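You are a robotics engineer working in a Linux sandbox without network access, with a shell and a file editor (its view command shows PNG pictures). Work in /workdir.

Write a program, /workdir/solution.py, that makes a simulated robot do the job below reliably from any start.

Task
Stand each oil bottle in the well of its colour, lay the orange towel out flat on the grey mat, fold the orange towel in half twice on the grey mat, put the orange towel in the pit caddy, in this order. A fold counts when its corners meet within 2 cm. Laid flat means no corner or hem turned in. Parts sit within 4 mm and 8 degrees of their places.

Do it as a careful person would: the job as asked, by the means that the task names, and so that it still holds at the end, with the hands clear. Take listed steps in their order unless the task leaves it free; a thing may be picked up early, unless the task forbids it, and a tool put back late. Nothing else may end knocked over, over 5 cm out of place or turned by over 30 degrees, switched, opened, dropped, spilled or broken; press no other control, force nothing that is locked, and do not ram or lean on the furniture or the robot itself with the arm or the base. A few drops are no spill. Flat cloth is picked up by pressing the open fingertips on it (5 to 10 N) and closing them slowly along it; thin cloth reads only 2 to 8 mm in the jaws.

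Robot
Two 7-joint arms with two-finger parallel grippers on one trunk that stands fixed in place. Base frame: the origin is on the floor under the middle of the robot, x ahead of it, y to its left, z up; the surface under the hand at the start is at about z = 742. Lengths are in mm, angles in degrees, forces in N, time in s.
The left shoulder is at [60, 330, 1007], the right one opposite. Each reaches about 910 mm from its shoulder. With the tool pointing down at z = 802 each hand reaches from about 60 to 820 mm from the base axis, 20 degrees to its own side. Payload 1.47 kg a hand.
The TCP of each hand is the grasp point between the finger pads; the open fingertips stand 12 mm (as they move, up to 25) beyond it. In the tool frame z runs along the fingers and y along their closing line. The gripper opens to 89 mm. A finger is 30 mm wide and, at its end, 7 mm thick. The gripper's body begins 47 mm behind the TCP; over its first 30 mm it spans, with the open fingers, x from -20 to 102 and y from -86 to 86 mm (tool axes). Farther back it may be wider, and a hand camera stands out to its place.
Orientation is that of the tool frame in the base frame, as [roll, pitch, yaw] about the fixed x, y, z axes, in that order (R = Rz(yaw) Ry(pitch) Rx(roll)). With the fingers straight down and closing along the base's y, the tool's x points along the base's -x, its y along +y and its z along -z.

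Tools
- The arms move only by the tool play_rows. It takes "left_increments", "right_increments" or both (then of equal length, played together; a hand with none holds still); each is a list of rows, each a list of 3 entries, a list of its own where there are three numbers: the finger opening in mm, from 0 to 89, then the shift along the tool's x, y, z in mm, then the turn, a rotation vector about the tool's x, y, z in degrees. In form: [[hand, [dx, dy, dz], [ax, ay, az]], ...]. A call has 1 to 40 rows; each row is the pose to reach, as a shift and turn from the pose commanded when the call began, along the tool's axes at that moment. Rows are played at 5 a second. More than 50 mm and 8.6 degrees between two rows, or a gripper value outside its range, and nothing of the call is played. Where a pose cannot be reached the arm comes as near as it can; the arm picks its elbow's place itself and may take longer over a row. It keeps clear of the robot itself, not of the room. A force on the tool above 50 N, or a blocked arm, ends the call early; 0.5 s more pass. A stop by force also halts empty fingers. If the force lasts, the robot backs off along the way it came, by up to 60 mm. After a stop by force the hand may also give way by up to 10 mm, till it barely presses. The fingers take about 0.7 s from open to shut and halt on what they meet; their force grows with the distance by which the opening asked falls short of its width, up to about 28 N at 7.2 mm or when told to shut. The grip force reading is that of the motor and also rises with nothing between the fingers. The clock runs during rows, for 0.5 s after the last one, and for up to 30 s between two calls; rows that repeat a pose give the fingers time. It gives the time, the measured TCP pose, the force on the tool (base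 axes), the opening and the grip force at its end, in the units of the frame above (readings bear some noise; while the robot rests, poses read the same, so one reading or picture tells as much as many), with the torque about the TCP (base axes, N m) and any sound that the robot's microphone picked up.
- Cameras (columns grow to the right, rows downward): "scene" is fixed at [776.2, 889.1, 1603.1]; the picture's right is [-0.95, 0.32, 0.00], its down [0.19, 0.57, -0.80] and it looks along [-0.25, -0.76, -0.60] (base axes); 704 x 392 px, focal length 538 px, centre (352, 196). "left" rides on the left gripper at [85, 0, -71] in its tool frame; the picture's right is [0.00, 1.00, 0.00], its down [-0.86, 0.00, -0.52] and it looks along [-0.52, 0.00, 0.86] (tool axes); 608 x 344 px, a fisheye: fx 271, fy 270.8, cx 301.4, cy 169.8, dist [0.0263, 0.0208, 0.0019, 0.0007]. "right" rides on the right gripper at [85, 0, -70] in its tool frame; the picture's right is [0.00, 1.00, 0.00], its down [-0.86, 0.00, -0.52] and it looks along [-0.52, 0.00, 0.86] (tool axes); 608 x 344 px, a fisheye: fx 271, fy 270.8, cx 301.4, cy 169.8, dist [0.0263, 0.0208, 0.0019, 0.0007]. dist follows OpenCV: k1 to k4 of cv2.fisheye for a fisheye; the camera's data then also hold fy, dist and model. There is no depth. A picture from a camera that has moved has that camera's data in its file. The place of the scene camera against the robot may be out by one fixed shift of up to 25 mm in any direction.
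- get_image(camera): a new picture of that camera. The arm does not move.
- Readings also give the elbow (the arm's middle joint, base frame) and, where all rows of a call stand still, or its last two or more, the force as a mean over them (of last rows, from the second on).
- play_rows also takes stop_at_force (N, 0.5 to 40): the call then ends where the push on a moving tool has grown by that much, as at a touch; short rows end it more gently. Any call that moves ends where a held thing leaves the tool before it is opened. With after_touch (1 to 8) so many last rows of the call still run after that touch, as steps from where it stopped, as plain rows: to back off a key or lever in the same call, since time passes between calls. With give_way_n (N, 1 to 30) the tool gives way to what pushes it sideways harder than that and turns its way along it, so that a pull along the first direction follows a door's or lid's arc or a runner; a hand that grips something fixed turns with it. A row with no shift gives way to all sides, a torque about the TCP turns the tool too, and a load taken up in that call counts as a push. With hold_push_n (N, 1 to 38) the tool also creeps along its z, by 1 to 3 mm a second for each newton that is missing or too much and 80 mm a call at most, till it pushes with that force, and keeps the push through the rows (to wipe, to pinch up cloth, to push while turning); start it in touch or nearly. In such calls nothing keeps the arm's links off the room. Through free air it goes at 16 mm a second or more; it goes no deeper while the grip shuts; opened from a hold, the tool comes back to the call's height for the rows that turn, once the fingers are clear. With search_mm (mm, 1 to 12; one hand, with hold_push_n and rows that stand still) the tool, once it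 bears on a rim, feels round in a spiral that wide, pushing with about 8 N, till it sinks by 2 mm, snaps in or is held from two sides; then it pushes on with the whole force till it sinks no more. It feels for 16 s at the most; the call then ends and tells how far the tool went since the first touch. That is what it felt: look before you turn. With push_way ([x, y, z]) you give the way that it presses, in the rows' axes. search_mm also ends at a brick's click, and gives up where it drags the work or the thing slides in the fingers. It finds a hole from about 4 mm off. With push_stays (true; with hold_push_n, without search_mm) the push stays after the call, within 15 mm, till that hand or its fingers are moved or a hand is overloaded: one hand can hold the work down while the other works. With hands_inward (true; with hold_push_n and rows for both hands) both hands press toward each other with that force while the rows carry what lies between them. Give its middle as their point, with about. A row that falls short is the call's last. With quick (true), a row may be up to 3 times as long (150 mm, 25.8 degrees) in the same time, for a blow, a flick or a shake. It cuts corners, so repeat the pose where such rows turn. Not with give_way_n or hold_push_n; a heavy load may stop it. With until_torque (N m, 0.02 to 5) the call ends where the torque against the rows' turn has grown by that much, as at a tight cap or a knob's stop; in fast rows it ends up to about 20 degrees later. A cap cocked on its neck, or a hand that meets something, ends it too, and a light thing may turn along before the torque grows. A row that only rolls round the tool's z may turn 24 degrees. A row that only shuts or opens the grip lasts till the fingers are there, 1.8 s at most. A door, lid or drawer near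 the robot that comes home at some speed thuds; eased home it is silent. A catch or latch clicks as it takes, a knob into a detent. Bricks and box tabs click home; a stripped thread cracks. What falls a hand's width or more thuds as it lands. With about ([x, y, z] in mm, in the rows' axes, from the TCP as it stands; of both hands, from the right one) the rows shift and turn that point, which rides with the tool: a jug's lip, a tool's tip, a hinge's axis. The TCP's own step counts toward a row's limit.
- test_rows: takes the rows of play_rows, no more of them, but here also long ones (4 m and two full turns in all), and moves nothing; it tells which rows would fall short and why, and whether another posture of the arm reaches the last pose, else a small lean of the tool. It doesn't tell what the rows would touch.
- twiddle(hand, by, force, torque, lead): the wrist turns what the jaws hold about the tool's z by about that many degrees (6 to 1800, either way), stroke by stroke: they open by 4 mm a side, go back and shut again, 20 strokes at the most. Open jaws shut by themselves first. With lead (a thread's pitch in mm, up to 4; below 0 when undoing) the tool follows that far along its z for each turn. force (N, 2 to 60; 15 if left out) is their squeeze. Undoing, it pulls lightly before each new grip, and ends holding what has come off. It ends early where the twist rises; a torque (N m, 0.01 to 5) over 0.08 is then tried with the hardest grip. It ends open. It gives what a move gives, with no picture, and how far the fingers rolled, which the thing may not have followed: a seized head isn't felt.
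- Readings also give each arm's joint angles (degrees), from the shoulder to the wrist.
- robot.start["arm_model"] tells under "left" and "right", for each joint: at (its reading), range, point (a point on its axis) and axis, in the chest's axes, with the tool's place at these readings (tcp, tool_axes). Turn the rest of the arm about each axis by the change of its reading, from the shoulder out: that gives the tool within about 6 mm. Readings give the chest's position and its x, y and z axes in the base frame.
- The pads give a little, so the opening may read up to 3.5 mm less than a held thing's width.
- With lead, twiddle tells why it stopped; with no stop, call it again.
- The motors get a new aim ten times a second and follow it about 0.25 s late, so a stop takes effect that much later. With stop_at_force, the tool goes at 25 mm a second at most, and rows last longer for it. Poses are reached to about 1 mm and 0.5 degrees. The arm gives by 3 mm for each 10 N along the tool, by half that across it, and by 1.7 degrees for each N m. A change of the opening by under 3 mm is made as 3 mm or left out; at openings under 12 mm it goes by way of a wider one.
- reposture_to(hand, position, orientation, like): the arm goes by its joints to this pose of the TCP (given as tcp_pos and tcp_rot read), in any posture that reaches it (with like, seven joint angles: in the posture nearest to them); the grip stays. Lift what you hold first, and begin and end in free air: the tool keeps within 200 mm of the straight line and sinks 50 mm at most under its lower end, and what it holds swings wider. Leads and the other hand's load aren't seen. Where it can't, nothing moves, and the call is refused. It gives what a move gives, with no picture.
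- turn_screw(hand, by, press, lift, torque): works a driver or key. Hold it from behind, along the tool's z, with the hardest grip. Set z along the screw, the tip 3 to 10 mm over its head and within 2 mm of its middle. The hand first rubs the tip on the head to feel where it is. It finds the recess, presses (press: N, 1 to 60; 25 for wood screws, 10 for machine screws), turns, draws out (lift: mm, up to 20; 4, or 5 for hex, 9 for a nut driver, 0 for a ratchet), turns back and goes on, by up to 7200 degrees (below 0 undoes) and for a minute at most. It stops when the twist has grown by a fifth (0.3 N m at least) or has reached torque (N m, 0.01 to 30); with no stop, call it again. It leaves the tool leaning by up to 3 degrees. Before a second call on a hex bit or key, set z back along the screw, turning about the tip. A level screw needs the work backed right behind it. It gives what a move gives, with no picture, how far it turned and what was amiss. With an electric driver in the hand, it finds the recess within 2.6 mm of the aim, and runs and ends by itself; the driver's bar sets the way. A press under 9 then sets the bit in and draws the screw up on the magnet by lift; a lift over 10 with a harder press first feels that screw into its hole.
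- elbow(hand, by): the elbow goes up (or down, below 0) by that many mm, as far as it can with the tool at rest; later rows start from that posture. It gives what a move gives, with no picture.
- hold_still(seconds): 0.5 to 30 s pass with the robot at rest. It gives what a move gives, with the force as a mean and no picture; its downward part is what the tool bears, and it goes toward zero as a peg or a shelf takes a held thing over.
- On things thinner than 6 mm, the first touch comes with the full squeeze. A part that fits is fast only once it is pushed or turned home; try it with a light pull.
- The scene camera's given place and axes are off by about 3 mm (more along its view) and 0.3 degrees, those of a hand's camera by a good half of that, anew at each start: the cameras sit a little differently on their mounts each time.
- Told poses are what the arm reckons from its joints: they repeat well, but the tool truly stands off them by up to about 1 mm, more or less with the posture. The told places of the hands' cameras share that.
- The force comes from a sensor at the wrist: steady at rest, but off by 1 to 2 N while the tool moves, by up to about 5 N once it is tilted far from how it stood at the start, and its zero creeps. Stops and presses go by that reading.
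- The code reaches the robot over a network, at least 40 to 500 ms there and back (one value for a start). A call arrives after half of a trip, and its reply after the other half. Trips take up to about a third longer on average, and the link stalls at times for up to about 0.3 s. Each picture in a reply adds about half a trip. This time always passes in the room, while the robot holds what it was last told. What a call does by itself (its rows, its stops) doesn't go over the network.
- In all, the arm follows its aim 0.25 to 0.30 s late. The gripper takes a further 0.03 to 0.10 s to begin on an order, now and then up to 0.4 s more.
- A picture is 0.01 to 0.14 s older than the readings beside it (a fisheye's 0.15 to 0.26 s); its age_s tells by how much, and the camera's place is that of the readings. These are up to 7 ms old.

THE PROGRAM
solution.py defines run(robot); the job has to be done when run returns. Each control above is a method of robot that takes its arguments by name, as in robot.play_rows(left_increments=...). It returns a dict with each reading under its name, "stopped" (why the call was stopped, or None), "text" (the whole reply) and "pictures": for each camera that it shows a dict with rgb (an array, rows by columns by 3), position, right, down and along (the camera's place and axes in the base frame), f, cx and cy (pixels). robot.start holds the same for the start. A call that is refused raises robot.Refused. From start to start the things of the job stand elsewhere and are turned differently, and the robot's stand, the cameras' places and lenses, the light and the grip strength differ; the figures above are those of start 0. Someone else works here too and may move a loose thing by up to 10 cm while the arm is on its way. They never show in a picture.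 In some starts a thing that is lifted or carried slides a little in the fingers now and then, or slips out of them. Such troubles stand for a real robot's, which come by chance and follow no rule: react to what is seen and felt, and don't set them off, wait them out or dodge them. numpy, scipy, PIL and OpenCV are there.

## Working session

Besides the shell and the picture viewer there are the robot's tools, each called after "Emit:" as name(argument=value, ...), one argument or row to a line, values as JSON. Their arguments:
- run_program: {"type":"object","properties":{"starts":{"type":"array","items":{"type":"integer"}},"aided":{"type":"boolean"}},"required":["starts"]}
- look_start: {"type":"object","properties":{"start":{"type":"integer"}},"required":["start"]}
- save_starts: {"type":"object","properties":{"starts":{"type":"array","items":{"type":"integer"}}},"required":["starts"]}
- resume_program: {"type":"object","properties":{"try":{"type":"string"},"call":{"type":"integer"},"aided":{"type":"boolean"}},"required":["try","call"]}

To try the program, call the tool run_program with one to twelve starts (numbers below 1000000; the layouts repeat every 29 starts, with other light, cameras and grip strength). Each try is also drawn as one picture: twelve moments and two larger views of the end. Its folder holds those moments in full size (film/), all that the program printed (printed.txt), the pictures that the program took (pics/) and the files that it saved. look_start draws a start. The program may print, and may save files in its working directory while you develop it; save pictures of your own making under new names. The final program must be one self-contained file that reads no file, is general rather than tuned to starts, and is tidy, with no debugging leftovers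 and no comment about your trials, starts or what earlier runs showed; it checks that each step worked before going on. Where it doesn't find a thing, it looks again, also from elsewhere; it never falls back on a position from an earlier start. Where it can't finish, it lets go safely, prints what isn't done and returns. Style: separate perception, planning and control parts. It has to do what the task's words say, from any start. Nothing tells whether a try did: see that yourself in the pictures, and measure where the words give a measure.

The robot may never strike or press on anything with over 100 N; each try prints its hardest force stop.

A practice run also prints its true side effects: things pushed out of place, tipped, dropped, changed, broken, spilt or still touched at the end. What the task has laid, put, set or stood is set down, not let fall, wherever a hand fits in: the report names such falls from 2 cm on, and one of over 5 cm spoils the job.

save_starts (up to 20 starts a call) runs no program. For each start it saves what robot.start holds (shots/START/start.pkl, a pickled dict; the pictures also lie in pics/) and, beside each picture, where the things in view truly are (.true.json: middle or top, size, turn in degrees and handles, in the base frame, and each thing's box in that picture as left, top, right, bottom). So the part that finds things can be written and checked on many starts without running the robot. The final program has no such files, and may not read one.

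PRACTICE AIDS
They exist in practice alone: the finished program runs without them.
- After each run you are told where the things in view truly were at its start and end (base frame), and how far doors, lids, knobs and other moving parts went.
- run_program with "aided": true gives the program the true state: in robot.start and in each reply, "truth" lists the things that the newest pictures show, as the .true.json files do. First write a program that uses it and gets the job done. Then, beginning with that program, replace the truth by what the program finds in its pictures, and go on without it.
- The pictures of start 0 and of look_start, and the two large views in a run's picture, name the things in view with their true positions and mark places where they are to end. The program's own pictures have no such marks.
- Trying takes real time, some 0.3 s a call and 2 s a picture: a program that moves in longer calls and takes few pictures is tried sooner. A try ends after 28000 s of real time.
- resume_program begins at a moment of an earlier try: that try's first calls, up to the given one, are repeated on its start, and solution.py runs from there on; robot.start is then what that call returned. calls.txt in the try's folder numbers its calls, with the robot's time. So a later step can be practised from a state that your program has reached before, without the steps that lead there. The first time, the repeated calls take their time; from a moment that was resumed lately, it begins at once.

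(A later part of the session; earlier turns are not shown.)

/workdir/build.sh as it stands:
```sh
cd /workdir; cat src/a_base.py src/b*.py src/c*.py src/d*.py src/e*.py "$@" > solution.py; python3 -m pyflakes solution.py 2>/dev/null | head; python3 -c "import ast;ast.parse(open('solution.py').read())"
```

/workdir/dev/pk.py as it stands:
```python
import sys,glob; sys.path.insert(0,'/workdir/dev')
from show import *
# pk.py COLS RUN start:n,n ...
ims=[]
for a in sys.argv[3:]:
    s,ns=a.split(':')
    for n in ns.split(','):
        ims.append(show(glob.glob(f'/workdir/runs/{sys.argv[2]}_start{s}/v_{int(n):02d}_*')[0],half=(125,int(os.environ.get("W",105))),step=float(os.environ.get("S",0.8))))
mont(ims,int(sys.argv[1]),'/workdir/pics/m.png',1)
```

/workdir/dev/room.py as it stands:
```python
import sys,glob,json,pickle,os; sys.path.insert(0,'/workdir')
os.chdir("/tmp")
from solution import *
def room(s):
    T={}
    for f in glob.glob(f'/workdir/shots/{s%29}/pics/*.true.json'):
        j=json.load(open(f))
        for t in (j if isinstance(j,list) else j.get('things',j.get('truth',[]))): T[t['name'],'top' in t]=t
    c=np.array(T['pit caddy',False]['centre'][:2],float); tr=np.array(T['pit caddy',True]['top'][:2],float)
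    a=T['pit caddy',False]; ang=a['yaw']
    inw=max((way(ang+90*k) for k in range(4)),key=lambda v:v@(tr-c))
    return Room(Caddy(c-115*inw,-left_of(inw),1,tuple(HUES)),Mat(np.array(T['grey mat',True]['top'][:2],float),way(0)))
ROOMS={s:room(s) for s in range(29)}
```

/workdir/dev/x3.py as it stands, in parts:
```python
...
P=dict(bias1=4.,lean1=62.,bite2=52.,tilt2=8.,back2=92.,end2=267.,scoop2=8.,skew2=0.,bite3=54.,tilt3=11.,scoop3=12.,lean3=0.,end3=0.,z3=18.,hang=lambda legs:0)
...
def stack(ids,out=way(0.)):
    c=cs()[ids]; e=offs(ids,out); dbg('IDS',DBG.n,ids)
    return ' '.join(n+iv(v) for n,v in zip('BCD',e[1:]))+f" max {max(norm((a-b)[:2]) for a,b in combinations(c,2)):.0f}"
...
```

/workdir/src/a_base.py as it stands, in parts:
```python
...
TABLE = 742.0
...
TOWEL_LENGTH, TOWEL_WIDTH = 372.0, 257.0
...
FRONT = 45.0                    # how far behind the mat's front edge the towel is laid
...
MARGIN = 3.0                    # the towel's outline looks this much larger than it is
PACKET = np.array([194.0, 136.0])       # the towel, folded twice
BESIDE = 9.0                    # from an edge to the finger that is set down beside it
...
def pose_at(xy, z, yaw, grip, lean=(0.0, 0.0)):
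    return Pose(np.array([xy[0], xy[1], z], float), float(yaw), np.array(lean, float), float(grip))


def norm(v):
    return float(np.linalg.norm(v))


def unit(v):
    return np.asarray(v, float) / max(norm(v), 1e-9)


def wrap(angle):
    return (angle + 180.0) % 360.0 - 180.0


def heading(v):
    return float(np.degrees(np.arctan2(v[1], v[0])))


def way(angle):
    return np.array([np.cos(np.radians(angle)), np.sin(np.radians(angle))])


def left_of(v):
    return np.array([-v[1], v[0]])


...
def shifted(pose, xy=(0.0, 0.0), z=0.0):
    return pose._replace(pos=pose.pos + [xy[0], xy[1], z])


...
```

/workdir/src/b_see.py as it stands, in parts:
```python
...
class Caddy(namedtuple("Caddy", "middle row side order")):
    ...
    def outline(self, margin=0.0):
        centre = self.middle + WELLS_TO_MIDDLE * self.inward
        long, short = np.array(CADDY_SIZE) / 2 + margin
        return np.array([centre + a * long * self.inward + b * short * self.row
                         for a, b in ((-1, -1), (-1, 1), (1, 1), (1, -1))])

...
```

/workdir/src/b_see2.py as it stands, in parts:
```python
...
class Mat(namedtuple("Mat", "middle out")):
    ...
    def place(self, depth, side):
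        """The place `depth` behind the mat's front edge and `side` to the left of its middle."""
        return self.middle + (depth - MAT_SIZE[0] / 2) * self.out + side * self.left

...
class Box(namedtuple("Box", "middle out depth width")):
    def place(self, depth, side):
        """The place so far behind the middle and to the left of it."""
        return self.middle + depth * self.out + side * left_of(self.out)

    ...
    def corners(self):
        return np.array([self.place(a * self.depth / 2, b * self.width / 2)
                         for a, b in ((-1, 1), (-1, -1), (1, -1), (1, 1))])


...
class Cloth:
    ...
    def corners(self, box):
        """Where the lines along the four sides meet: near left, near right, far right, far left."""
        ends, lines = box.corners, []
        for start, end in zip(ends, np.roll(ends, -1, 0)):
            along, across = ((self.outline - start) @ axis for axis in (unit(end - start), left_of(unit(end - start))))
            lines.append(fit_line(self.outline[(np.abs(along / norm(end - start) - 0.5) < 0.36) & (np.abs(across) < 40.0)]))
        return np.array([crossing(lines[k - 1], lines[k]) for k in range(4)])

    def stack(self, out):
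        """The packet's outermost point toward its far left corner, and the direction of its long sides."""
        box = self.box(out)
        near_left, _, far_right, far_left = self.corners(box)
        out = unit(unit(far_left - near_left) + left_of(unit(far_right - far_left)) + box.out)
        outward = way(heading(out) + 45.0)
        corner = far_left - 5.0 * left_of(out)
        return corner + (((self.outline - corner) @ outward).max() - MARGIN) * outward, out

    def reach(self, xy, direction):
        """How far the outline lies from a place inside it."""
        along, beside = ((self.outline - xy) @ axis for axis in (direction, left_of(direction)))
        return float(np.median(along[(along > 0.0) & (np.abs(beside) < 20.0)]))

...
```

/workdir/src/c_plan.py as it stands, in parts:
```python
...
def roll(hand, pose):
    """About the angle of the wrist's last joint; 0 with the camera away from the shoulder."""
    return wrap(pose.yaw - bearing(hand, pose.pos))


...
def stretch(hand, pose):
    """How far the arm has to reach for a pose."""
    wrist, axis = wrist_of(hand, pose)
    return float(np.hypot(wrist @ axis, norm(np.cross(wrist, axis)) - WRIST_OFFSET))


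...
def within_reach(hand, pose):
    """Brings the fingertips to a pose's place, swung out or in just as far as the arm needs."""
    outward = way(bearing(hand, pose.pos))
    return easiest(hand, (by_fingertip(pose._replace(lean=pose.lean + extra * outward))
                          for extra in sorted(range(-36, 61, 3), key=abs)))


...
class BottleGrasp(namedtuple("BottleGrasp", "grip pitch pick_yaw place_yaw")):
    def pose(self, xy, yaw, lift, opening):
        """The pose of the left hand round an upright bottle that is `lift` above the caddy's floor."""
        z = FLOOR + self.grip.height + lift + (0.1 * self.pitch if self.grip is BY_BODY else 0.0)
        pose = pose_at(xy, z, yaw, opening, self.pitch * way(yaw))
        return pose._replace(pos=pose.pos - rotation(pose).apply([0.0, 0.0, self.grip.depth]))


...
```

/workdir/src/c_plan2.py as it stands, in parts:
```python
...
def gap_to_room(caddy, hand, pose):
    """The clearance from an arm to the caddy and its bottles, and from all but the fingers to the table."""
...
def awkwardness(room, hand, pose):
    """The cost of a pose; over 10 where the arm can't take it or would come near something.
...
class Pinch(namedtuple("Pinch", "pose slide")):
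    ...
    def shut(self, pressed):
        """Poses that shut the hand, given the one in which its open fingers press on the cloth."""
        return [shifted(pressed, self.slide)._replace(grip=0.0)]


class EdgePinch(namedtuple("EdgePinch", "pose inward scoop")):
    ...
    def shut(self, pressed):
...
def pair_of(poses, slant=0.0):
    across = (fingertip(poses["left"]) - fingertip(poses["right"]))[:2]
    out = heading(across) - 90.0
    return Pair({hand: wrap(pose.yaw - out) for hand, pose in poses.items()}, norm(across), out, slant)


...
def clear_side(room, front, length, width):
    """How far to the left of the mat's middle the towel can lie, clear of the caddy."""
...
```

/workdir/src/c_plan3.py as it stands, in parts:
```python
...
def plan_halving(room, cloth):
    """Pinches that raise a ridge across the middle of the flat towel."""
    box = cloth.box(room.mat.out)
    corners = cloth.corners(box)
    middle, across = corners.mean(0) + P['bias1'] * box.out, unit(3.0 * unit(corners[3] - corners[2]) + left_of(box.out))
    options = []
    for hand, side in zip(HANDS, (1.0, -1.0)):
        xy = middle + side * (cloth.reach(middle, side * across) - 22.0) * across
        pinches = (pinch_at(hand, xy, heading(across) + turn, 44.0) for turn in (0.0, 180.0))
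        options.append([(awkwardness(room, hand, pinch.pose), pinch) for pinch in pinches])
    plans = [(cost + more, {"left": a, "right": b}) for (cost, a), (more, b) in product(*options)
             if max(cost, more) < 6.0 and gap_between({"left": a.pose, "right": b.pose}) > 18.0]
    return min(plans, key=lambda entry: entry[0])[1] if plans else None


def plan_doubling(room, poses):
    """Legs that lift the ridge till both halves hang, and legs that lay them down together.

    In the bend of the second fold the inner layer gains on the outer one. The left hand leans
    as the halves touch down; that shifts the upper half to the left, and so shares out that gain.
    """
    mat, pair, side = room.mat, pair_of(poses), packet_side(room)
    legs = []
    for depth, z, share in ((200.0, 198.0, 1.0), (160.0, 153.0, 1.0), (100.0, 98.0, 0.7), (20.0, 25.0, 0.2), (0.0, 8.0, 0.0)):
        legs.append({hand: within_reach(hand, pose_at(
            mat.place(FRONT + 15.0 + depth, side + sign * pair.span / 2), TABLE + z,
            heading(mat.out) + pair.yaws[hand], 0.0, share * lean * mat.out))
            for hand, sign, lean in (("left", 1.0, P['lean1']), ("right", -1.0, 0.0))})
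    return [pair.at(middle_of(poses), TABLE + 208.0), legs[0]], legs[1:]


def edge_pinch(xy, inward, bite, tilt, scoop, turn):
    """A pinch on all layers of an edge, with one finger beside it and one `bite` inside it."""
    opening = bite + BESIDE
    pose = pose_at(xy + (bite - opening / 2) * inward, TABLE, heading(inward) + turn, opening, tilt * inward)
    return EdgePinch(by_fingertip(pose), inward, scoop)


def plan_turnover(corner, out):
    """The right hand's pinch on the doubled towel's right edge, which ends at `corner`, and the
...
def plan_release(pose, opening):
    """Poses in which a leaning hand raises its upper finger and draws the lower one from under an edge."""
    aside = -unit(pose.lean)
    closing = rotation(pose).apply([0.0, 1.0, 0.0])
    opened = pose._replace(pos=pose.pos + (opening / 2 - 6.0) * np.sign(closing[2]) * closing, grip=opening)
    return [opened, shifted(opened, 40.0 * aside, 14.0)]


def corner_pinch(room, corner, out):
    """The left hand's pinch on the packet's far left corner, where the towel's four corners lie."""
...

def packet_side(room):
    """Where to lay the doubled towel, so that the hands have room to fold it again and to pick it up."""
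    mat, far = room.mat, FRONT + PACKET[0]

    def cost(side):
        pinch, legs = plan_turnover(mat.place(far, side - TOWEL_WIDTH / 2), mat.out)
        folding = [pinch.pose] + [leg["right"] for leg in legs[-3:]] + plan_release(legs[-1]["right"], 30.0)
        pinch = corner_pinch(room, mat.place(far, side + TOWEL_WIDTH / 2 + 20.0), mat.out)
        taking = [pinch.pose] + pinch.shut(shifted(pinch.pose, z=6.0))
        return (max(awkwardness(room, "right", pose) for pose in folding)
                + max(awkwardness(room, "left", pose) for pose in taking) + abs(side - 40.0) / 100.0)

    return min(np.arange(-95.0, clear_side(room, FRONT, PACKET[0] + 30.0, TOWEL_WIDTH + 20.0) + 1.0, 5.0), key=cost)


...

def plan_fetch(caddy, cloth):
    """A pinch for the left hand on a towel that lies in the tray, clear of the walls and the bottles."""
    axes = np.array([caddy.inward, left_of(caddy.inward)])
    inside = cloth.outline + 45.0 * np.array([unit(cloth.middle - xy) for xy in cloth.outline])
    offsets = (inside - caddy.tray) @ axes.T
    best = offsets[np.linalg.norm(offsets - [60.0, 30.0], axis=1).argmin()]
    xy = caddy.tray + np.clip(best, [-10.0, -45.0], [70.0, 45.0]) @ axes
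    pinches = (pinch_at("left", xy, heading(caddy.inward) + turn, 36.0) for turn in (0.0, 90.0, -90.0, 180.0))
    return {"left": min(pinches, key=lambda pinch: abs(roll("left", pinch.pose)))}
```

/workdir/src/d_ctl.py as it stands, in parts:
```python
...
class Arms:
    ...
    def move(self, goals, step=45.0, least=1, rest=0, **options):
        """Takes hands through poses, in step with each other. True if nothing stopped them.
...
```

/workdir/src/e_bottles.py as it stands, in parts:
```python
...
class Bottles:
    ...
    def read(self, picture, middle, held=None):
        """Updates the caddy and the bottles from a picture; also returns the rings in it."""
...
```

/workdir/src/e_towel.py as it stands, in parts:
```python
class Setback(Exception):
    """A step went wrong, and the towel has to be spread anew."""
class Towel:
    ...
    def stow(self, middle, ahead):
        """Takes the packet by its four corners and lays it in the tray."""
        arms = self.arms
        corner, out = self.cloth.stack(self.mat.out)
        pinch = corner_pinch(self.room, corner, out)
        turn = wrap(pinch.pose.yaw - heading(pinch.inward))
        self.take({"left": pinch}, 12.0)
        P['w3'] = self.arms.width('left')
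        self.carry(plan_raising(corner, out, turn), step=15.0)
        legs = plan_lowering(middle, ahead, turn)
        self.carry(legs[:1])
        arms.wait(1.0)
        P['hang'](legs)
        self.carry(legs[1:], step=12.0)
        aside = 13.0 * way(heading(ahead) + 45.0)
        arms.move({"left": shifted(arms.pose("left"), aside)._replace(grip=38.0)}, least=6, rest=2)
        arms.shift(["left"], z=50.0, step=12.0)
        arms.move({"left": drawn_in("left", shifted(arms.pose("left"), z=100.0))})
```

```bash
cd /workdir; python3 - <<'E'
import glob,pickle
for f in sorted(glob.glob('runs/074_start1/v_*')):
    d=pickle.load(open(f,'rb')); print(f[-14:],[(t['centre'],t['yaw']) for t in d['truth'] if t['name']=='pit caddy' and 'top' not in t])
E
awk '/^pic 5/,/^pic 8/' runs/074_start1/log.txt | cut -c1-190; python3 dev/pk.py 4 074 1:5,7,8,10
```

```text
v_01_right.pkl [([631.0, 4.0, 761.0], -166.0)]
v_02_right.pkl [([631.0, 4.0, 761.0], -166.0)]
v_03_right.pkl [([631.0, 4.0, 761.0], -166.0)]
v_04_right.pkl [([631.0, 4.0, 761.0], -166.0)]
v_05_right.pkl [([631.0, 4.0, 761.0], -166.0)]
v_06_right.pkl [([631.0, 4.0, 761.0], -166.0)]
v_07_right.pkl [([631.0, 4.0, 761.0], -166.0)]
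v_08_right.pkl [([631.0, 4.0, 761.0], -166.0)]
v_09_right.pkl [([631.0, 4.0, 761.0], -166.0)]
v_10_right.pkl [([631.0, 4.0, 761.0], -166.0)]
v_11_right.pkl [([631.0, 4.0, 761.0], -166.0)]
v_12_right.pkl [([631.0, 4.0, 761.0], -166.0)]
/v_13_left.pkl [([635.0, -15.0, 762.0], -178.0)]
/v_14_left.pkl [([635.0, -15.0, 762.0], -178.0)]
v_15_right.pkl [([635.0, -15.0, 762.0], -178.0)]
pic 5 right [[442, -88, 762], [452, -92, 745], [456, -83, 751], [450, -73, 759]] 0.27
IDS 5 [1, 2, 3, 0]
   . 371.6 play l13 [441.5, -103.3, 919.1] F[-0.3, -0.2, 0.4] w56.4/0.2 q[27, 31, 24, 85, -4, 73, 142] e[220, 223, 1233] r13 [400.4, -449.9, 1080.2] F[0.2, -0.1, -0.3] w88.8/0.1 q[36, -33, -
   . 373.7 repo r0 [400.8, -449.3, 1079.4] F[0.0, 0.0, -0.1] w88.3/0.1 q[-18, -23, -1, 121, 0, 82, -19] e[-3, -310, 1296]   
   . 375.7 play l3 [440.0, -103.4, 826.2] F[-0.5, -0.3, 0.4] w56.4/0.1 q[27, 37, 23, 92, -6, 61, 142] e[240, 214, 1211]   
   . 379.0 play l15 [441.3, -103.1, 772.4] F[0.1, -0.2, 2.2] w56.9/0.6 q[29, 42, 21, 92, -7, 56, 142] e[253, 200, 1192] {'stop_at_force': 2.5} stopped in row 14 (left hand): the force on the
   . 380.6 play l5 [441.4, -102.9, 768.7] F[0.3, 2.2, 11.6] w57.6/2.5 q[29, 42, 21, 93, -8, 55, 142] e[255, 201, 1191] {'hold_push_n': 12.0}  
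   . 383.8 play l10 [424.6, -104.7, 775.6] F[3.3, 0.4, 11.8] w12.8/27.6 q[27, 44, 24, 89, -2, 62, 139] e[263, 204, 1183] {'hold_push_n': 12.0}  
   . 385.5 play l5 [404.7, -108.5, 827.6] F[-0.3, -0.1, 0.3] w11.2/23.5 q[27, 38, 25, 90, 0, 68, 141] e[244, 210, 1208]   
   !! off left [-5.7, 1.2, -8.0] 0.6 stretch 545 roll 143
   . 387.3 play l6 [370.3, -122.4, 901.1] F[-0.5, -0.1, -0.3] w11.2/23.4 q[30, 27, 26, 94, 0, 69, 146] e[200, 223, 1247]   
   . 389.7 play l9 [302.9, -144.2, 1007.3] F[0.3, -0.1, 0.0] w11.2/23.3 q[38, 12, 28, 97, -6, 73, 159] e[129, 244, 1283]   
   . 391.3 hold {'seconds': 1.0}  
   . 392.8 play l4 [284.3, -150.2, 967.4] F[0.0, -0.1, -0.4] w11.2/22.8 q[39, 13, 28, 103, -7, 66, 162] e[129, 241, 1282]   
   . 394.0 play l3 [288.9, -148.7, 942.1] F[-0.1, -0.1, 0.2] w11.2/23.1 q[39, 14, 28, 105, -8, 62, 162] e[134, 236, 1280]   
   . 396.0 play l7 [330.9, -133.8, 884.2] F[-0.2, -0.6, -0.2] w11.2/23.5 q[37, 19, 25, 108, -10, 54, 158] e[160, 226, 1267]   
   . 397.8 play l6 [374.1, -119.8, 837.3] F[0.1, -0.4, 0.2] w11.2/23.2 q[33, 26, 25, 108, -14, 49, 156] e[191, 219, 1250]   
   . 399.4 play l5 [404.9, -108.4, 800.8] F[-0.2, -0.3, 0.5] w11.2/23.2 q[32, 31, 22, 106, -16, 46, 154] e[213, 211, 1232]   
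   . 400.5 play l2 [416.6, -105.7, 789.7] F[-0.6, 0.1, 1.2] w11.2/22.6 q[32, 33, 21, 105, -16, 45, 153] e[220, 209, 1227]   
   . 402.7 play l8 [429.2, -105.3, 790.0] F[0.0, 0.0, 0.4] w38.4/0.0 q[31, 34, 21, 104, -16, 45, 152] e[225, 208, 1223]   
   . 404.4 play l5 [429.6, -104.7, 839.3] F[-0.3, -0.1, 0.6] w38.4/0.0 q[30, 29, 22, 102, -14, 51, 150] e[208, 220, 1239]   
   . 405.4 play l2 [430.1, -105.4, 929.2] F[-0.1, 0.4, 0.1] w38.4/0.1 q[30, 22, 23, 96, -10, 63, 148] e[184, 234, 1260]   
   . 408.9 play l14 [522.0, 399.2, 1081.9] F[-0.1, -0.1, 0.3] w88.8/0.0 q[-4, -2, -4, 100, 0, 82, -8] e[101, 336, 1302] r14 [342.9, -116.1, 908.0] F[0.1, 0.0, -0.1] w88.3/0.0 q[-1, -36, 46, 
pic 6 right [[450, -90, 762], [461, -92, 744], [467, -85, 750], [460, -72, 759]] 0.27
   . 410.6 play l4 [520.4, 400.1, 1079.8] F[0.0, 0.0, 0.5] w88.8/0.0 q[-4, -2, -5, 101, 0, 81, -9] e[99, 336, 1302] r4 [360.5, -139.9, 949.7] F[0.0, -0.3, -0.2] w88.8/0.0 q[-2, -39, 38, 152,
pic 7 right [[450, -90, 762], [461, -92, 744], [467, -85, 750], [460, -72, 759]] 0.27
IDS 7 [1, 2, 3, 0]
   . 414.7 play l13 [451.9, -103.3, 914.7] F[-0.2, 0.0, 0.4] w55.9/0.0 q[31, 32, 19, 83, -1, 74, 142] e[221, 214, 1230] r13 [400.6, -450.1, 1079.4] F[0.2, 0.0, 0.2] w88.3/0.0 q[-17, -23, -2,
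   . 415.9 play l2 [450.2, -102.9, 826.2] F[-0.3, -0.1, 0.2] w55.9/0.0 q[32, 37, 17, 89, -2, 62, 141] e[237, 202, 1210]   
   . 419.2 play l15 [451.4, -103.3, 772.2] F[-0.3, -0.1, 2.4] w56.4/0.9 q[32, 42, 16, 91, -3, 56, 140] e[250, 192, 1189] {'stop_at_force': 2.5} stopped in row 14 (left hand): the force on th
   . 421.0 play l5 [451.8, -103.6, 768.7] F[0.0, 2.4, 12.2] w57.1/3.4 q[33, 42, 16, 91, -3, 55, 140] e[250, 191, 1188] {'hold_push_n': 12.0}  
   . 423.6 play l10 [434.7, -105.7, 776.0] F[2.5, 0.3, 11.7] w12.4/20.2 q[30, 44, 18, 88, 2, 62, 138] e[258, 195, 1184] {'hold_push_n': 12.0}  
   . 425.3 play l5 [416.5, -113.2, 828.0] F[-0.4, -0.1, -0.1] w12.0/18.9 q[36, 44, 17, 77, -1, 79, 144] e[246, 177, 1182]   
   !! off left [-4.6, 1.1, -7.4] 0.9 stretch 580 roll 145
   . 427.1 play l6 [381.3, -132.7, 899.9] F[-0.3, -0.3, -0.3] w12.0/19.0 q[45, 43, 15, 65, -6, 95, 152] e[217, 152, 1186]   
   . 430.1 play l9 [314.9, -157.1, 1005.2] F[-0.3, -0.2, -0.1] w10.0/28.1 q[59, 37, 13, 58, -15, 107, 163] e[161, 138, 1209]   
   . 431.7 hold {'seconds': 1.0}  
   . 433.3 play l5 [286.9, -161.9, 964.2] F[-0.3, -0.3, 0.2] w10.0/27.4 q[61, 38, 13, 64, -14, 103, 166] e[157, 133, 1208]   
   . 434.5 play l3 [291.3, -159.6, 940.2] F[-0.3, -0.2, -0.1] w10.0/27.8 q[60, 38, 13, 67, -14, 100, 166] e[159, 133, 1205]   
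   . 436.7 play l7 [334.6, -144.7, 882.5] F[0.0, -0.2, 0.1] w10.0/28.0 q[55, 41, 14, 73, -17, 92, 164] e[180, 135, 1196]   
   . 438.7 play l6 [375.5, -126.6, 836.0] F[-0.4, -0.4, 0.4] w10.0/27.2 q[48, 37, 13, 86, -16, 75, 160] e[195, 158, 1209]   
   . 440.5 play l5 [407.2, -110.5, 800.7] F[-0.2, -0.5, 0.8] w10.0/28.5 q[42, 34, 14, 98, -14, 56, 156] e[206, 184, 1220]   
   . 442.3 play l2 [418.0, -102.8, 789.0] F[-0.4, -0.3, 2.2] w10.0/27.7 q[37, 32, 15, 106, -11, 44, 151] e[208, 200, 1228]   
   . 444.5 play l8 [430.3, -102.5, 788.4] F[-0.6, -0.2, 0.9] w37.6/0.0 q[36, 33, 15, 104, -11, 45, 150] e[215, 198, 1225]   
   . 446.2 play l5 [430.6, -102.5, 838.0] F[0.1, -0.2, 0.0] w37.6/0.2 q[36, 28, 15, 102, -9, 51, 149] e[200, 211, 1241]   
   . 447.4 play l2 [430.2, -102.0, 928.3] F[-0.3, 0.2, 1.1] w37.6/0.1 q[36, 22, 16, 96, -6, 63, 147] e[177, 228, 1261]   
   . 451.0 play l14 [518.9, 399.8, 1080.6] F[-0.4, -0.4, 0.4] w88.8/0.1 q[3, -3, -12, 101, -1, 82, -8] e[98, 338, 1301] r14 [345.4, -115.6, 908.4] F[-0.1, -0.4, -0.2] w88.8/0.0 q[-1, -35, 46
   . 452.0 repo l0 [518.9, 399.7, 1080.6] F[-0.3, -0.4, 0.4] w88.8/0.2 q[3, -3, -12, 101, -1, 82, -8] e[98, 338, 1301]   
pic 8 right [[447, -92, 762], [454, -89, 744], [461, -81, 750], [461, -75, 758]] 0.27
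```

View /workdir/pics/m.png

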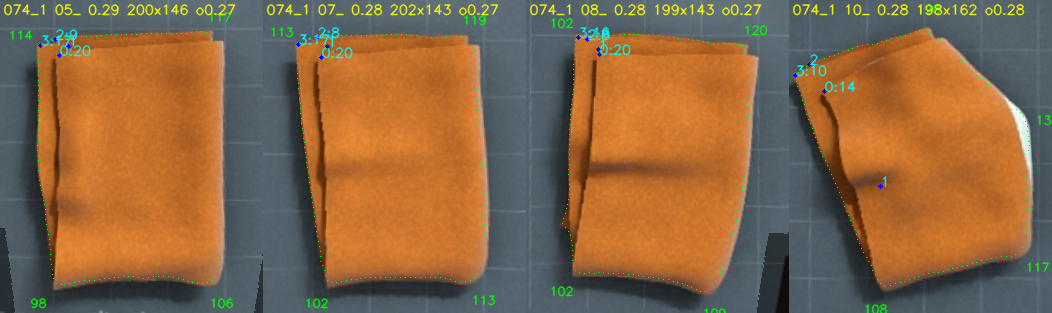

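```bash
cd /workdir; cat dev/chk_p.py; cat dev/data.py; grep -n "def corner_pinch" src/*; grep -n "def along_diagonal" src/*
```

```text
import sys; sys.path.insert(0,'/workdir/dev')
from room import *
for s,room in ROOMS.items():
    m=room.mat; side=packet_side(room); far=FRONT+PACKET[0]
    pinch,legs=plan_turnover(m.place(far,side-128),m.out); corner=m.place(far,side+138); cp=corner_pinch(room,corner,m.out); turn=wrap(cp.pose.yaw-heading(cp.inward))
    low=plan_lowering(room.caddy,turn); up=plan_raising(corner,m.out,turn); inw=way(heading(room.caddy.inward)-135)
    fold=[l['right'] for l in legs]+plan_release(legs[-1]['right'],30.)
    g=plan_bottle(room.caddy,room.caddy.tray-50*room.caddy.inward,room.caddy.order[4],[])
    print(s,np.int32(m.middle),'side',side,'awk %.1f %.1f %.1f'%(awkwardness(room,'right',pinch.pose),max(awkwardness(room,'right',p) for p in fold),awkwardness(room,'left',cp.pose)),'gap %.0f %.0f'%(min(gap_to_room(room.caddy,'right',p) for p in fold),min(gap_to_room(room.caddy,'left',p) for p in cp.shut(shifted(cp.pose,z=6)))),'stretch %.0f'%max(stretch('left',p) for p in cp.shut(cp.pose)),'lean',[(round(l['left'].lean@inw),round(l['left'].lean@left_of(inw))) for l in (low[3],low[-1])],'cap' if g.grip is BY_CAP else '',g.pitch)
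import json,glob,pickle,numpy as np,cv2
def load_png(f):
    j=json.load(open(f[:-4]+'.json')); j['rgb']=cv2.imread(f)[...,::-1].copy(); return j
def things(truth): return {(t['name'],'top' in t):t for t in truth}
def starts():
    for s in range(29):
        d=pickle.load(open(f'/workdir/shots/{s}/start.pkl','rb')); T={}
        for f in glob.glob(f'/workdir/shots/{s}/pics/*.true.json'):
            j=json.load(open(f)); T.update(things(j if isinstance(j,list) else j.get('things',j)))
        yield s,d['pictures'],T
src/c_plan3.py:73:def corner_pinch(room, corner, out):
src/c_plan3.py:102:def along_diagonal(corner, out, turn, stops):
```

```bash
cd /workdir; rm -rf src_bak3; cp -r src src_bak3; python3 - <<'E'
t=open('src/c_plan3.py').read()
t=t.replace("corners.mean(0) + P['bias1'] * box.out, unit(","corners.mean(0), unit(")
a=t.index('def corner_pinch'); b=t.index('def packet_side')
t=t[:a]+'''def corner_pinch(room, corner, out):
    """The left hand's pinch on the packet's far edge, next to the place where the four corners meet."""
    pinches = (edge_pinch(corner - P['aside3'] * left_of(out), -out, P['bite3'], P['tilt3'], P['scoop3'], turn)
               for turn in (90.0, -90.0))
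    turn = heading(room.caddy.inward) - heading(out)

    def cost(pinch):
        stowed = pose_at(room.caddy.tray + 50.0 * room.caddy.inward, TABLE, pinch.pose.yaw + turn, 0.0)
        poses = [pinch.pose] + pinch.shut(shifted(pinch.pose, z=6.0))
        return max(awkwardness(room, "left", pose) for pose in poses) + max(abs(roll("left", stowed)) - 135.0, 0.0) / 10.0

    return min(((cost(pinch), pinch) for pinch in pinches), key=lambda entry: entry[0])


'''+t[b:]
t=t.replace('''        pinch = corner_pinch(room, mat.place(far, side + TOWEL_WIDTH / 2 + 20.0), mat.out)
        taking = [pinch.pose] + pinch.shut(shifted(pinch.pose, z=6.0))
        return (max(awkwardness(room, "right", pose) for pose in folding)
                + max(awkwardness(room, "left", pose) for pose in taking) + abs(side - 40.0) / 100.0)
''','''        taking = corner_pinch(room, mat.place(far, side + TOWEL_WIDTH / 2 + 15.0), mat.out)[0]
        return max(awkwardness(room, "right", pose) for pose in folding) + taking + abs(side - 40.0) / 100.0
''')
a=t.index('def along_diagonal'); b=t.index('def plan_fetch')
t=t[:a]+'''def over_packet(corner, out, turn, stops):
    """Legs of the left hand, which holds the packet by a corner, over the packet's place."""
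    grip = corner - (P['bite3'] + 2.0) * out - P['aside3'] * left_of(out)
    return [{"left": within_reach("left", pose_at(grip - back * way(heading(out) + 17.0), TABLE + z,
                                                  heading(-out) + turn, 0.0, -lean * out))} for back, z, lean in stops]


def plan_raising(corner, out, turn):
    """Legs that peel the packet off the mat, till it hangs higher than the bottles."""
    lean = P['tilt3'] + P['scoop3']
    return over_packet(corner, out, turn, ((10.0, 70.0, lean), (50.0, 135.0, 14.0), (115.0, 240.0, 0.0), (115.0, 335.0, 0.0)))


def plan_lowering(middle, out, turn):
    """Legs that lay the hanging packet round a place, with the hand ending near its far left corner."""
    z, drag = P['z3'], P['drag3']
    return over_packet(middle + PACKET / 2 @ [out, left_of(out)], out, turn, (
        (115.0, 335.0, 0.0), (125.0, 202.0, 0.0), (122.0, 177.0, 0.0), (88.0, 120.0, 0.0),
        (45.0 + drag / 2, 72.0, 0.0), (12.0 + drag, z + 12.0, 0.0), (0.0, z, 0.0)))


'''+t[b:]
open('src/c_plan3.py','w').write(t)
t=open('src/b_see2.py').read()
a=t.index('    def stack(self'); b=t.index('    def reach(self')
t=t[:a]+'''    def stack(self, out):
        """Where the packet's outermost layers end at its far left corner, and the direction of its long sides."""
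        box = self.box(out)
        near_left, _, far_right, far_left = self.corners(box)
        out = unit(unit(far_left - near_left) + left_of(unit(far_right - far_left)) + box.out)
        axes = np.array([out, left_of(out)])
        near = self.outline[np.linalg.norm(self.outline - far_left, axis=1) < 50.0]
        return ((near @ axes.T).max(0) - MARGIN) @ axes, out

'''+t[b:]
open('src/b_see2.py','w').write(t)
t=open('src/e_towel.py').read()
t=t.replace("pinch = corner_pinch(self.room, corner, out)\n","cost, pinch = corner_pinch(self.room, corner, out)\n        if cost > 12.0:\n            raise Setback(\"the hand has no room at the towel's corner\")\n")
t=t.replace("aside = 13.0 * way(heading(ahead) + 45.0)\n        arms.move({\"left\": shifted(arms.pose(\"left\"), aside)","arms.move({\"left\": shifted(arms.pose(\"left\"), 13.0 * ahead)")
t=t.replace("        P['hang'](legs)\n","")
open('src/e_towel.py','w').write(t)
E
sed -i 's/^P=dict.*/P=dict(lean1=65.,bite2=52.,tilt2=8.,back2=97.,end2=265.,scoop2=8.,skew2=0.,bite3=48.,aside3=31.,tilt3=11.,scoop3=8.,z3=22.,drag3=0.)/' dev/x3.py
cat > dev/chk_p.py <<'E'
import sys; sys.path.insert(0,'/workdir/dev')
from room import *
for s,room in ROOMS.items():
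    m=room.mat; side=packet_side(room); far=FRONT+PACKET[0]; cad=room.caddy
    pinch,legs=plan_turnover(m.place(far,side-128),m.out); corner=m.place(far,side+143); cost,cp=corner_pinch(room,corner,m.out); turn=wrap(cp.pose.yaw-heading(cp.inward))
    low=plan_lowering(cad.tray,cad.inward,turn); up=plan_raising(corner,m.out,turn); inw=-cad.inward
    fold=[l['right'] for l in legs]+plan_release(legs[-1]['right'],30.)
    print(s,np.int32(m.middle),'side',side,'awk %.1f %.1f %.1f'%(awkwardness(room,'right',pinch.pose),max(awkwardness(room,'right',p) for p in fold),cost),'gap %.0f %.0f'%(min(gap_to_room(cad,'right',p) for p in fold),min(gap_to_room(cad,'left',p) for p in cp.shut(shifted(cp.pose,z=6)))),'stretch %.0f'%max(stretch('left',p) for p in cp.shut(cp.pose)),'lean',[(round(l['left'].lean@inw),round(l['left'].lean@left_of(inw))) for l in (low[0],low[3],low[-1])],'roll',[round(roll('left',l['left'])) for l in (up[0],up[-1],low[0],low[-1])])
E
sh build.sh dev/x3.py; python3 dev/chk_p.py
```

```text
0 [ 565 -305] side 55.0 awk 0.3 2.5 10.7 gap 13 48 stretch 650 lean [(-8, 4), (0, 0), (-6, 2)] roll [-43, -34, -63, -69]
1 [ 465 -255] side 40.0 awk 0.3 2.5 0.8 gap 15 36 stretch 552 lean [(-4, -5), (0, 0), (-6, -6)] roll [-38, -27, -139, -134]
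2 [ 465 -205] side -15.0 awk 0.3 2.5 1.5 gap 15 34 stretch 555 lean [(0, 0), (0, 0), (0, 0)] roll [142, 153, 1, 11]
3 [ 515 -305] side 40.0 awk 0.3 2.5 0.8 gap 15 48 stretch 623 lean [(-3, 2), (0, 0), (0, 0)] roll [-39, -29, -60, -67]
4 [ 515 -155] side -35.0 awk 0.3 2.5 1.4 gap 15 34 stretch 573 lean [(0, 0), (0, 0), (0, 0)] roll [136, 147, 10, 20]
5 [ 465 -205] side 40.0 awk 0.3 2.5 0.8 gap 15 48 stretch 519 lean [(0, 0), (0, 0), (0, 0)] roll [-42, -30, -71, -78]
6 [ 515 -105] side 25.0 awk 0.3 2.5 0.8 gap 15 14 stretch 511 lean [(0, 0), (0, 0), (0, 0)] roll [-53, -41, -60, -67]
7 [ 465 -255] side -35.0 awk 0.3 2.5 0.8 gap 15 41 stretch 606 lean [(0, 0), (0, 0), (0, 0)] roll [-34, -24, -137, -132]
8 [ 515 -255] side 40.0 awk 0.3 2.5 0.8 gap 15 48 stretch 589 lean [(-12, 2), (0, 0), (-15, 2)] roll [-42, -32, -79, -83]
9 [ 565 -105] side 40.0 awk 0.3 2.5 0.8 gap 15 48 stretch 547 lean [(-3, 1), (0, 0), (-3, 0)] roll [-57, -47, -79, -84]
10 [ 515 -205] side -5.0 awk 0.3 2.5 1.4 gap 15 34 stretch 586 lean [(0, 0), (0, 0), (0, 0)] roll [137, 148, 19, 27]
11 [ 615 -205] side 45.0 awk 0.3 2.5 0.8 gap 15 48 stretch 638 lean [(-12, 3), (0, 0), (-15, 3)] roll [-52, -43, -76, -80]
12 [ 515 -305] side 40.0 awk 0.3 2.5 0.8 gap 15 29 stretch 623 lean [(-11, -4), (0, 0), (-14, -5)] roll [-39, -29, -108, -108]
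13 [ 615 -205] side -10.0 awk 0.3 2.5 29.5 gap 15 34 stretch 668 lean [(-3, -8), (0, 0), (-3, -5)] roll [131, 140, 21, 28]
14 [ 565 -105] side -30.0 awk 0.3 2.5 0.8 gap 15 44 stretch 582 lean [(3, 5), (0, 0), (0, 0)] roll [-51, -41, 26, 18]
15 [ 565 -155] side -60.0 awk 0.3 2.5 0.8 gap 15 48 stretch 628 lean [(0, 0), (0, 0), (0, 0)] roll [-46, -36, -61, -68]
16 [ 565 -155] side 40.0 awk 0.3 2.5 0.8 gap 15 48 stretch 571 lean [(-11, -4), (0, 0), (-17, -6)] roll [-53, -43, -109, -109]
17 [ 565 -155] side 40.0 awk 0.3 2.5 0.8 gap 15 48 stretch 571 lean [(-9, 2), (0, 0), (-9, 1)] roll [-53, -43, -79, -83]
18 [ 515 -255] side 40.0 awk 0.3 2.5 0.8 gap 15 42 stretch 589 lean [(18, -4), (0, 0), (0, 0)] roll [-42, -32, 103, 108]
19 [ 465 -305] side -30.0 awk 0.3 2.5 0.8 gap 15 40 stretch 640 lean [(0, 0), (0, 0), (0, 0)] roll [-32, -22, -143, -137]
20 [ 465 -105] side 40.0 awk 0.3 2.5 0.8 gap 15 48 stretch 460 lean [(0, 0), (0, 0), (0, 0)] roll [-50, -37, -82, -87]
21 [ 615 -155] side -25.0 awk 0.3 2.5 9.2 gap 13 48 stretch 648 lean [(18, -3), (0, 0), (0, 0)] roll [-51, -42, 98, 103]
22 [ 565 -155] side 40.0 awk 0.3 2.5 0.8 gap 15 48 stretch 571 lean [(-3, 0), (0, 0), (-6, 0)] roll [-53, -43, -83, -87]
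23 [ 465 -105] side 40.0 awk 0.3 2.5 1.3 gap 15 48 stretch 460 lean [(-1, -9), (0, 0), (0, 0)] roll [130, 143, 8, 17]
24 [ 465 -255] side 40.0 awk 0.3 2.5 1.5 gap 15 22 stretch 552 lean [(-2, -6), (0, 0), (0, 0)] roll [142, 153, 20, 28]
25 [ 565 -255] side 40.0 awk 0.3 2.5 0.8 gap 15 48 stretch 628 lean [(-8, 4), (0, 0), (-9, 3)] roll [-46, -36, -65, -71]
26 [ 565 -255] side -15.0 awk 0.3 2.5 23.7 gap 12 44 stretch 663 lean [(2, 15), (0, 0), (0, 0)] roll [-42, -33, 9, -1]
27 [ 465 -255] side 40.0 awk 0.3 2.5 0.8 gap 15 48 stretch 552 lean [(-6, 2), (0, 0), (-3, 1)] roll [-38, -27, -69, -75]
28 [ 515 -255] side 40.0 awk 0.3 2.5 0.8 gap 15 48 stretch 589 lean [(0, 0), (0, 0), (0, 0)] roll [-42, -32, -79, -83]
```

```bash
cd /workdir; python3 - <<'E'
t=open('src/c_plan3.py').read()
t=t.replace('''def edge_pinch(xy, inward, bite, tilt, scoop, turn):
    """A pinch on all layers of an edge, with one finger beside it and one `bite` inside it."""
    opening = bite + BESIDE
    pose = pose_at(xy + (bite - opening / 2) * inward, TABLE, heading(inward) + turn, opening, tilt * inward)
''','''def edge_pinch(xy, inward, bite, tilt, scoop, turn, tip=0.0):
    """A pinch on all layers of an edge, with one finger beside it and one `bite` inside it.
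    The hand leans inward by `tilt`, and along the edge by `tip`."""
    opening, lean = bite + BESIDE, tilt * inward + tip * left_of(inward)
    pose = pose_at(xy + (bite - opening / 2) * inward, TABLE, heading(inward) + turn, opening, lean)
''')
t=t.replace('''P['tilt3'], P['scoop3'], turn)
               for turn in (90.0, -90.0))''','''P['tilt3'], P['scoop3'], turn, tip)
               for turn, tip in product((90.0, -90.0), (0.0, 4.0, 8.0)))''')
t=t.replace('''        return max(awkwardness(room, "left", pose) for pose in poses) + max(abs(roll("left", stowed)) - 135.0, 0.0) / 10.0
''','''        return (max(awkwardness(room, "left", pose) for pose in poses) + abs(pinch.pose.lean @ left_of(out)) / 4.0
                + max(abs(roll("left", stowed)) - 135.0, 0.0) / 10.0)
''')
a=t.index('def packet_side'); b=t.index('# ---',a)
t=t[:a]+'''def packet_place(room):
    """Depth and side of a place for the doubled towel's far edge at which the hands have room to
    fold it again and to pick it up."""
    mat = room.mat

    def cost(place):
        far, side = place
        pinch, legs = plan_turnover(mat.place(far, side - TOWEL_WIDTH / 2), mat.out)
        folding = [pinch.pose] + [leg["right"] for leg in legs[-3:]] + plan_release(legs[-1]["right"], 30.0)
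        folding += [pose_at(mat.place(far - PACKET[0] + 15.0, side - 105.0), TABLE + 30.0, 0.0, 0.0)]
        taking = corner_pinch(room, mat.place(far + 6.0, side + TOWEL_WIDTH / 2 + 15.0), mat.out)[0]
        return (max(awkwardness(room, "right", pose) for pose in folding) + taking
                + abs(side - 40.0) / 100.0 + (FRONT + PACKET[0] - far) / 100.0)

    sides = np.arange(clear_side(room, FRONT, PACKET[0] + 30.0, TOWEL_WIDTH + 20.0), -96.0, -10.0)
    return min(product(PACKET[0] + np.array([FRONT, FRONT - 22.0]), sides), key=cost)


'''+t[b:]
t=t.replace("mat, pair, side = room.mat, pair_of(poses), packet_side(room)","mat, pair, (far, side) = room.mat, pair_of(poses), packet_place(room)")
t=t.replace("mat.place(FRONT + 15.0 + depth, side + sign","mat.place(far - PACKET[0] + 15.0 + depth, side + sign")
open('src/c_plan3.py','w').write(t)
E
sed -i 's/side=packet_side(room); far=FRONT+PACKET\[0\];/import time; t0=time.time(); far,side=packet_place(room); t0=round(time.time()-t0,1);/; s/.side.,side,/"side",far,side,t0,/' dev/chk_p.py
sh build.sh dev/x3.py; python3 dev/chk_p.py | cut -c1-70; grep -n "^pic 4" -B22 runs/074_start1/log.txt | cut -c1-200 | tail -12
```

```text
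0 [ 565 -305] side 217.0 51.5 0.2 awk 0.3 2.5 0.8 gap 15 48 stretch 63
1 [ 465 -255] side 239.0 -28.5 0.2 awk 0.3 2.5 0.8 gap 15 48 stretch 6
2 [ 465 -205] side 239.0 -73.5 0.1 awk 0.3 2.5 1.6 gap 15 48 stretch 5
3 [ 515 -305] side 239.0 41.5 0.2 awk 0.3 2.5 0.8 gap 15 48 stretch 62
4 [ 515 -155] side 239.0 -33.5 0.1 awk 0.3 2.5 1.4 gap 15 34 stretch 5
5 [ 465 -205] side 239.0 41.5 0.2 awk 0.3 2.5 0.8 gap 15 48 stretch 51
6 [ 515 -105] side 239.0 21.5 0.2 awk 0.3 2.5 0.8 gap 15 17 stretch 51
7 [ 465 -255] side 239.0 -33.5 0.1 awk 0.3 2.5 0.8 gap 15 40 stretch 6
8 [ 515 -255] side 239.0 41.5 0.2 awk 0.3 2.5 0.8 gap 15 48 stretch 58
9 [ 565 -105] side 239.0 41.5 0.2 awk 0.3 2.5 0.8 gap 15 48 stretch 54
10 [ 515 -205] side 239.0 -3.5 0.1 awk 0.3 2.5 1.4 gap 15 34 stretch 5
11 [ 615 -205] side 239.0 51.5 0.2 awk 0.3 2.5 0.8 gap 15 48 stretch 6
12 [ 515 -305] side 239.0 36.5 0.2 awk 0.3 2.5 0.8 gap 15 31 stretch 6
13 [ 615 -205] side 217.0 -8.5 0.1 awk 0.3 2.5 2.4 gap 15 30 stretch 6
14 [ 565 -105] side 239.0 -28.5 0.1 awk 0.3 2.5 0.8 gap 15 43 stretch 
15 [ 565 -155] side 239.0 -58.5 0.1 awk 0.3 2.5 0.8 gap 15 48 stretch 
16 [ 565 -155] side 239.0 41.5 0.2 awk 0.3 2.5 0.8 gap 15 48 stretch 5
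17 [ 565 -155] side 239.0 41.5 0.2 awk 0.3 2.5 0.8 gap 15 48 stretch 5
18 [ 515 -255] side 239.0 36.5 0.2 awk 0.3 2.5 0.8 gap 15 45 stretch 5
19 [ 465 -305] side 217.0 -28.5 0.1 awk 0.3 2.5 0.8 gap 15 43 stretch 
20 [ 465 -105] side 239.0 41.5 0.2 awk 0.3 2.5 0.8 gap 15 48 stretch 4
21 [ 615 -155] side 217.0 1.5 0.1 awk 0.3 2.5 0.8 gap 15 41 stretch 61
22 [ 565 -155] side 239.0 41.5 0.2 awk 0.3 2.5 0.8 gap 15 48 stretch 5
23 [ 465 -105] side 239.0 41.5 0.2 awk 0.3 2.5 1.3 gap 15 48 stretch 4
24 [ 465 -255] side 239.0 -28.5 0.2 awk 0.3 2.5 1.6 gap 15 48 stretch 
25 [ 565 -255] side 239.0 41.5 0.2 awk 0.3 2.5 0.8 gap 15 48 stretch 6
26 [ 565 -255] side 217.0 -13.5 0.1 awk 0.3 2.5 1.8 gap 15 45 stretch 
27 [ 465 -255] side 239.0 -28.5 0.2 awk 0.3 2.5 0.8 gap 15 48 stretch 
28 [ 515 -255] side 239.0 41.5 0.2 awk 0.3 2.5 0.8 gap 15 48 stretch 5
15-   . 318.4 hold {'seconds': 1.0}  
16-   . 320.0 play l5 [416.3, -110.4, 906.3] F[-0.3, -0.1, 0.5] w4.0/28.1 q[54, 17, 15, 123, -89, 58, 42] e[127, 214, 1272] r5 [438.2, -318.3, 920.0] F[0.1, 0.3, -0.1] w4.3/28.1 q[-6, -14, 7, 140, 2, 
17-   . 321.8 play l6 [360.7, -112.3, 858.1] F[-0.2, 0.1, 0.4] w4.0/28.2 q[50, 16, 18, 124, -71, 47, 31] e[131, 220, 1273] r6 [378.2, -318.6, 865.1] F[0.2, 0.5, 0.3] w4.3/27.5 q[-5, -21, 8, 155, 4, 45
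18-   . 324.0 play l7 [292.7, -111.9, 792.2] F[0.0, 0.0, 0.6] w4.0/27.9 q[38, 21, 27, 125, -37, 36, 3] e[163, 218, 1263] r7 [304.6, -318.6, 790.9] F[0.6, 0.2, -0.5] w4.3/27.8 q[-6, -11, 9, 161, 2, 45,
19-   . 325.1 play l2 [277.9, -111.5, 775.6] F[0.5, 0.2, 1.9] w4.0/28.0 q[31, 26, 33, 122, -23, 38, -10] e[190, 219, 1250] r2 [288.1, -318.3, 775.9] F[2.0, 0.7, 6.1] w4.3/27.7 q[-6, -9, 9, 162, 2, 45,
20-   . 332.1 play l3 [277.6, -111.3, 775.1] F[-0.4, -0.2, 0.9] w30.0/0.0 q[31, 26, 33, 122, -24, 38, -10] e[189, 217, 1250] r3 [288.8, -318.3, 778.0] F[-0.4, 0.2, 2.3] w29.5/0.1 q[-6, -9, 9, 162, 2, 
21-   . 334.1 play l6 [277.8, -110.5, 924.5] F[-0.1, 0.0, 0.3] w30.0/0.1 q[24, 9, 41, 116, -7, 58, -22] e[122, 264, 1290] r6 [286.1, -318.8, 923.4] F[-0.2, 0.2, -0.1] w29.5/0.0 q[-5, -31, 7, 151, 3, 7
22-   . 337.9 play l16 [520.7, 400.4, 1078.8] F[-0.3, -0.2, 0.6] w88.8/0.0 q[-12, -2, 4, 101, 0, 82, -9] e[99, 335, 1301] r16 [387.0, -201.5, 985.4] F[0.2, 0.1, -0.3] w88.3/0.0 q[18, -31, 7, 145, -5, 
23-pic 3 right [[444, -345, 747], [449, -90, 745], [453, -81, 752], [457, -337, 748]] 0.5
24-   . 339.5 play l3 [519.6, 400.2, 1080.0] F[-0.3, -0.3, 0.4] w88.8/0.0 q[-12, -2, 4, 101, 0, 82, -9] e[99, 334, 1301] r3 [387.5, -195.1, 1026.0] F[-0.1, 0.1, -0.3] w88.3/0.0 q[18, -32, 8, 139, -4, 
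25-   . 340.5 repo r0 [387.5, -195.1, 1025.8] F[0.1, 0.0, -0.3] w88.3/0.0 q[29, -32, -1, 139, -10, 64, 31] e[-36, -383, 1284]   
26:pic 4 right [[444, -345, 747], [449, -90, 745], [453, -81, 752], [457, -337, 748]] 0.5
```

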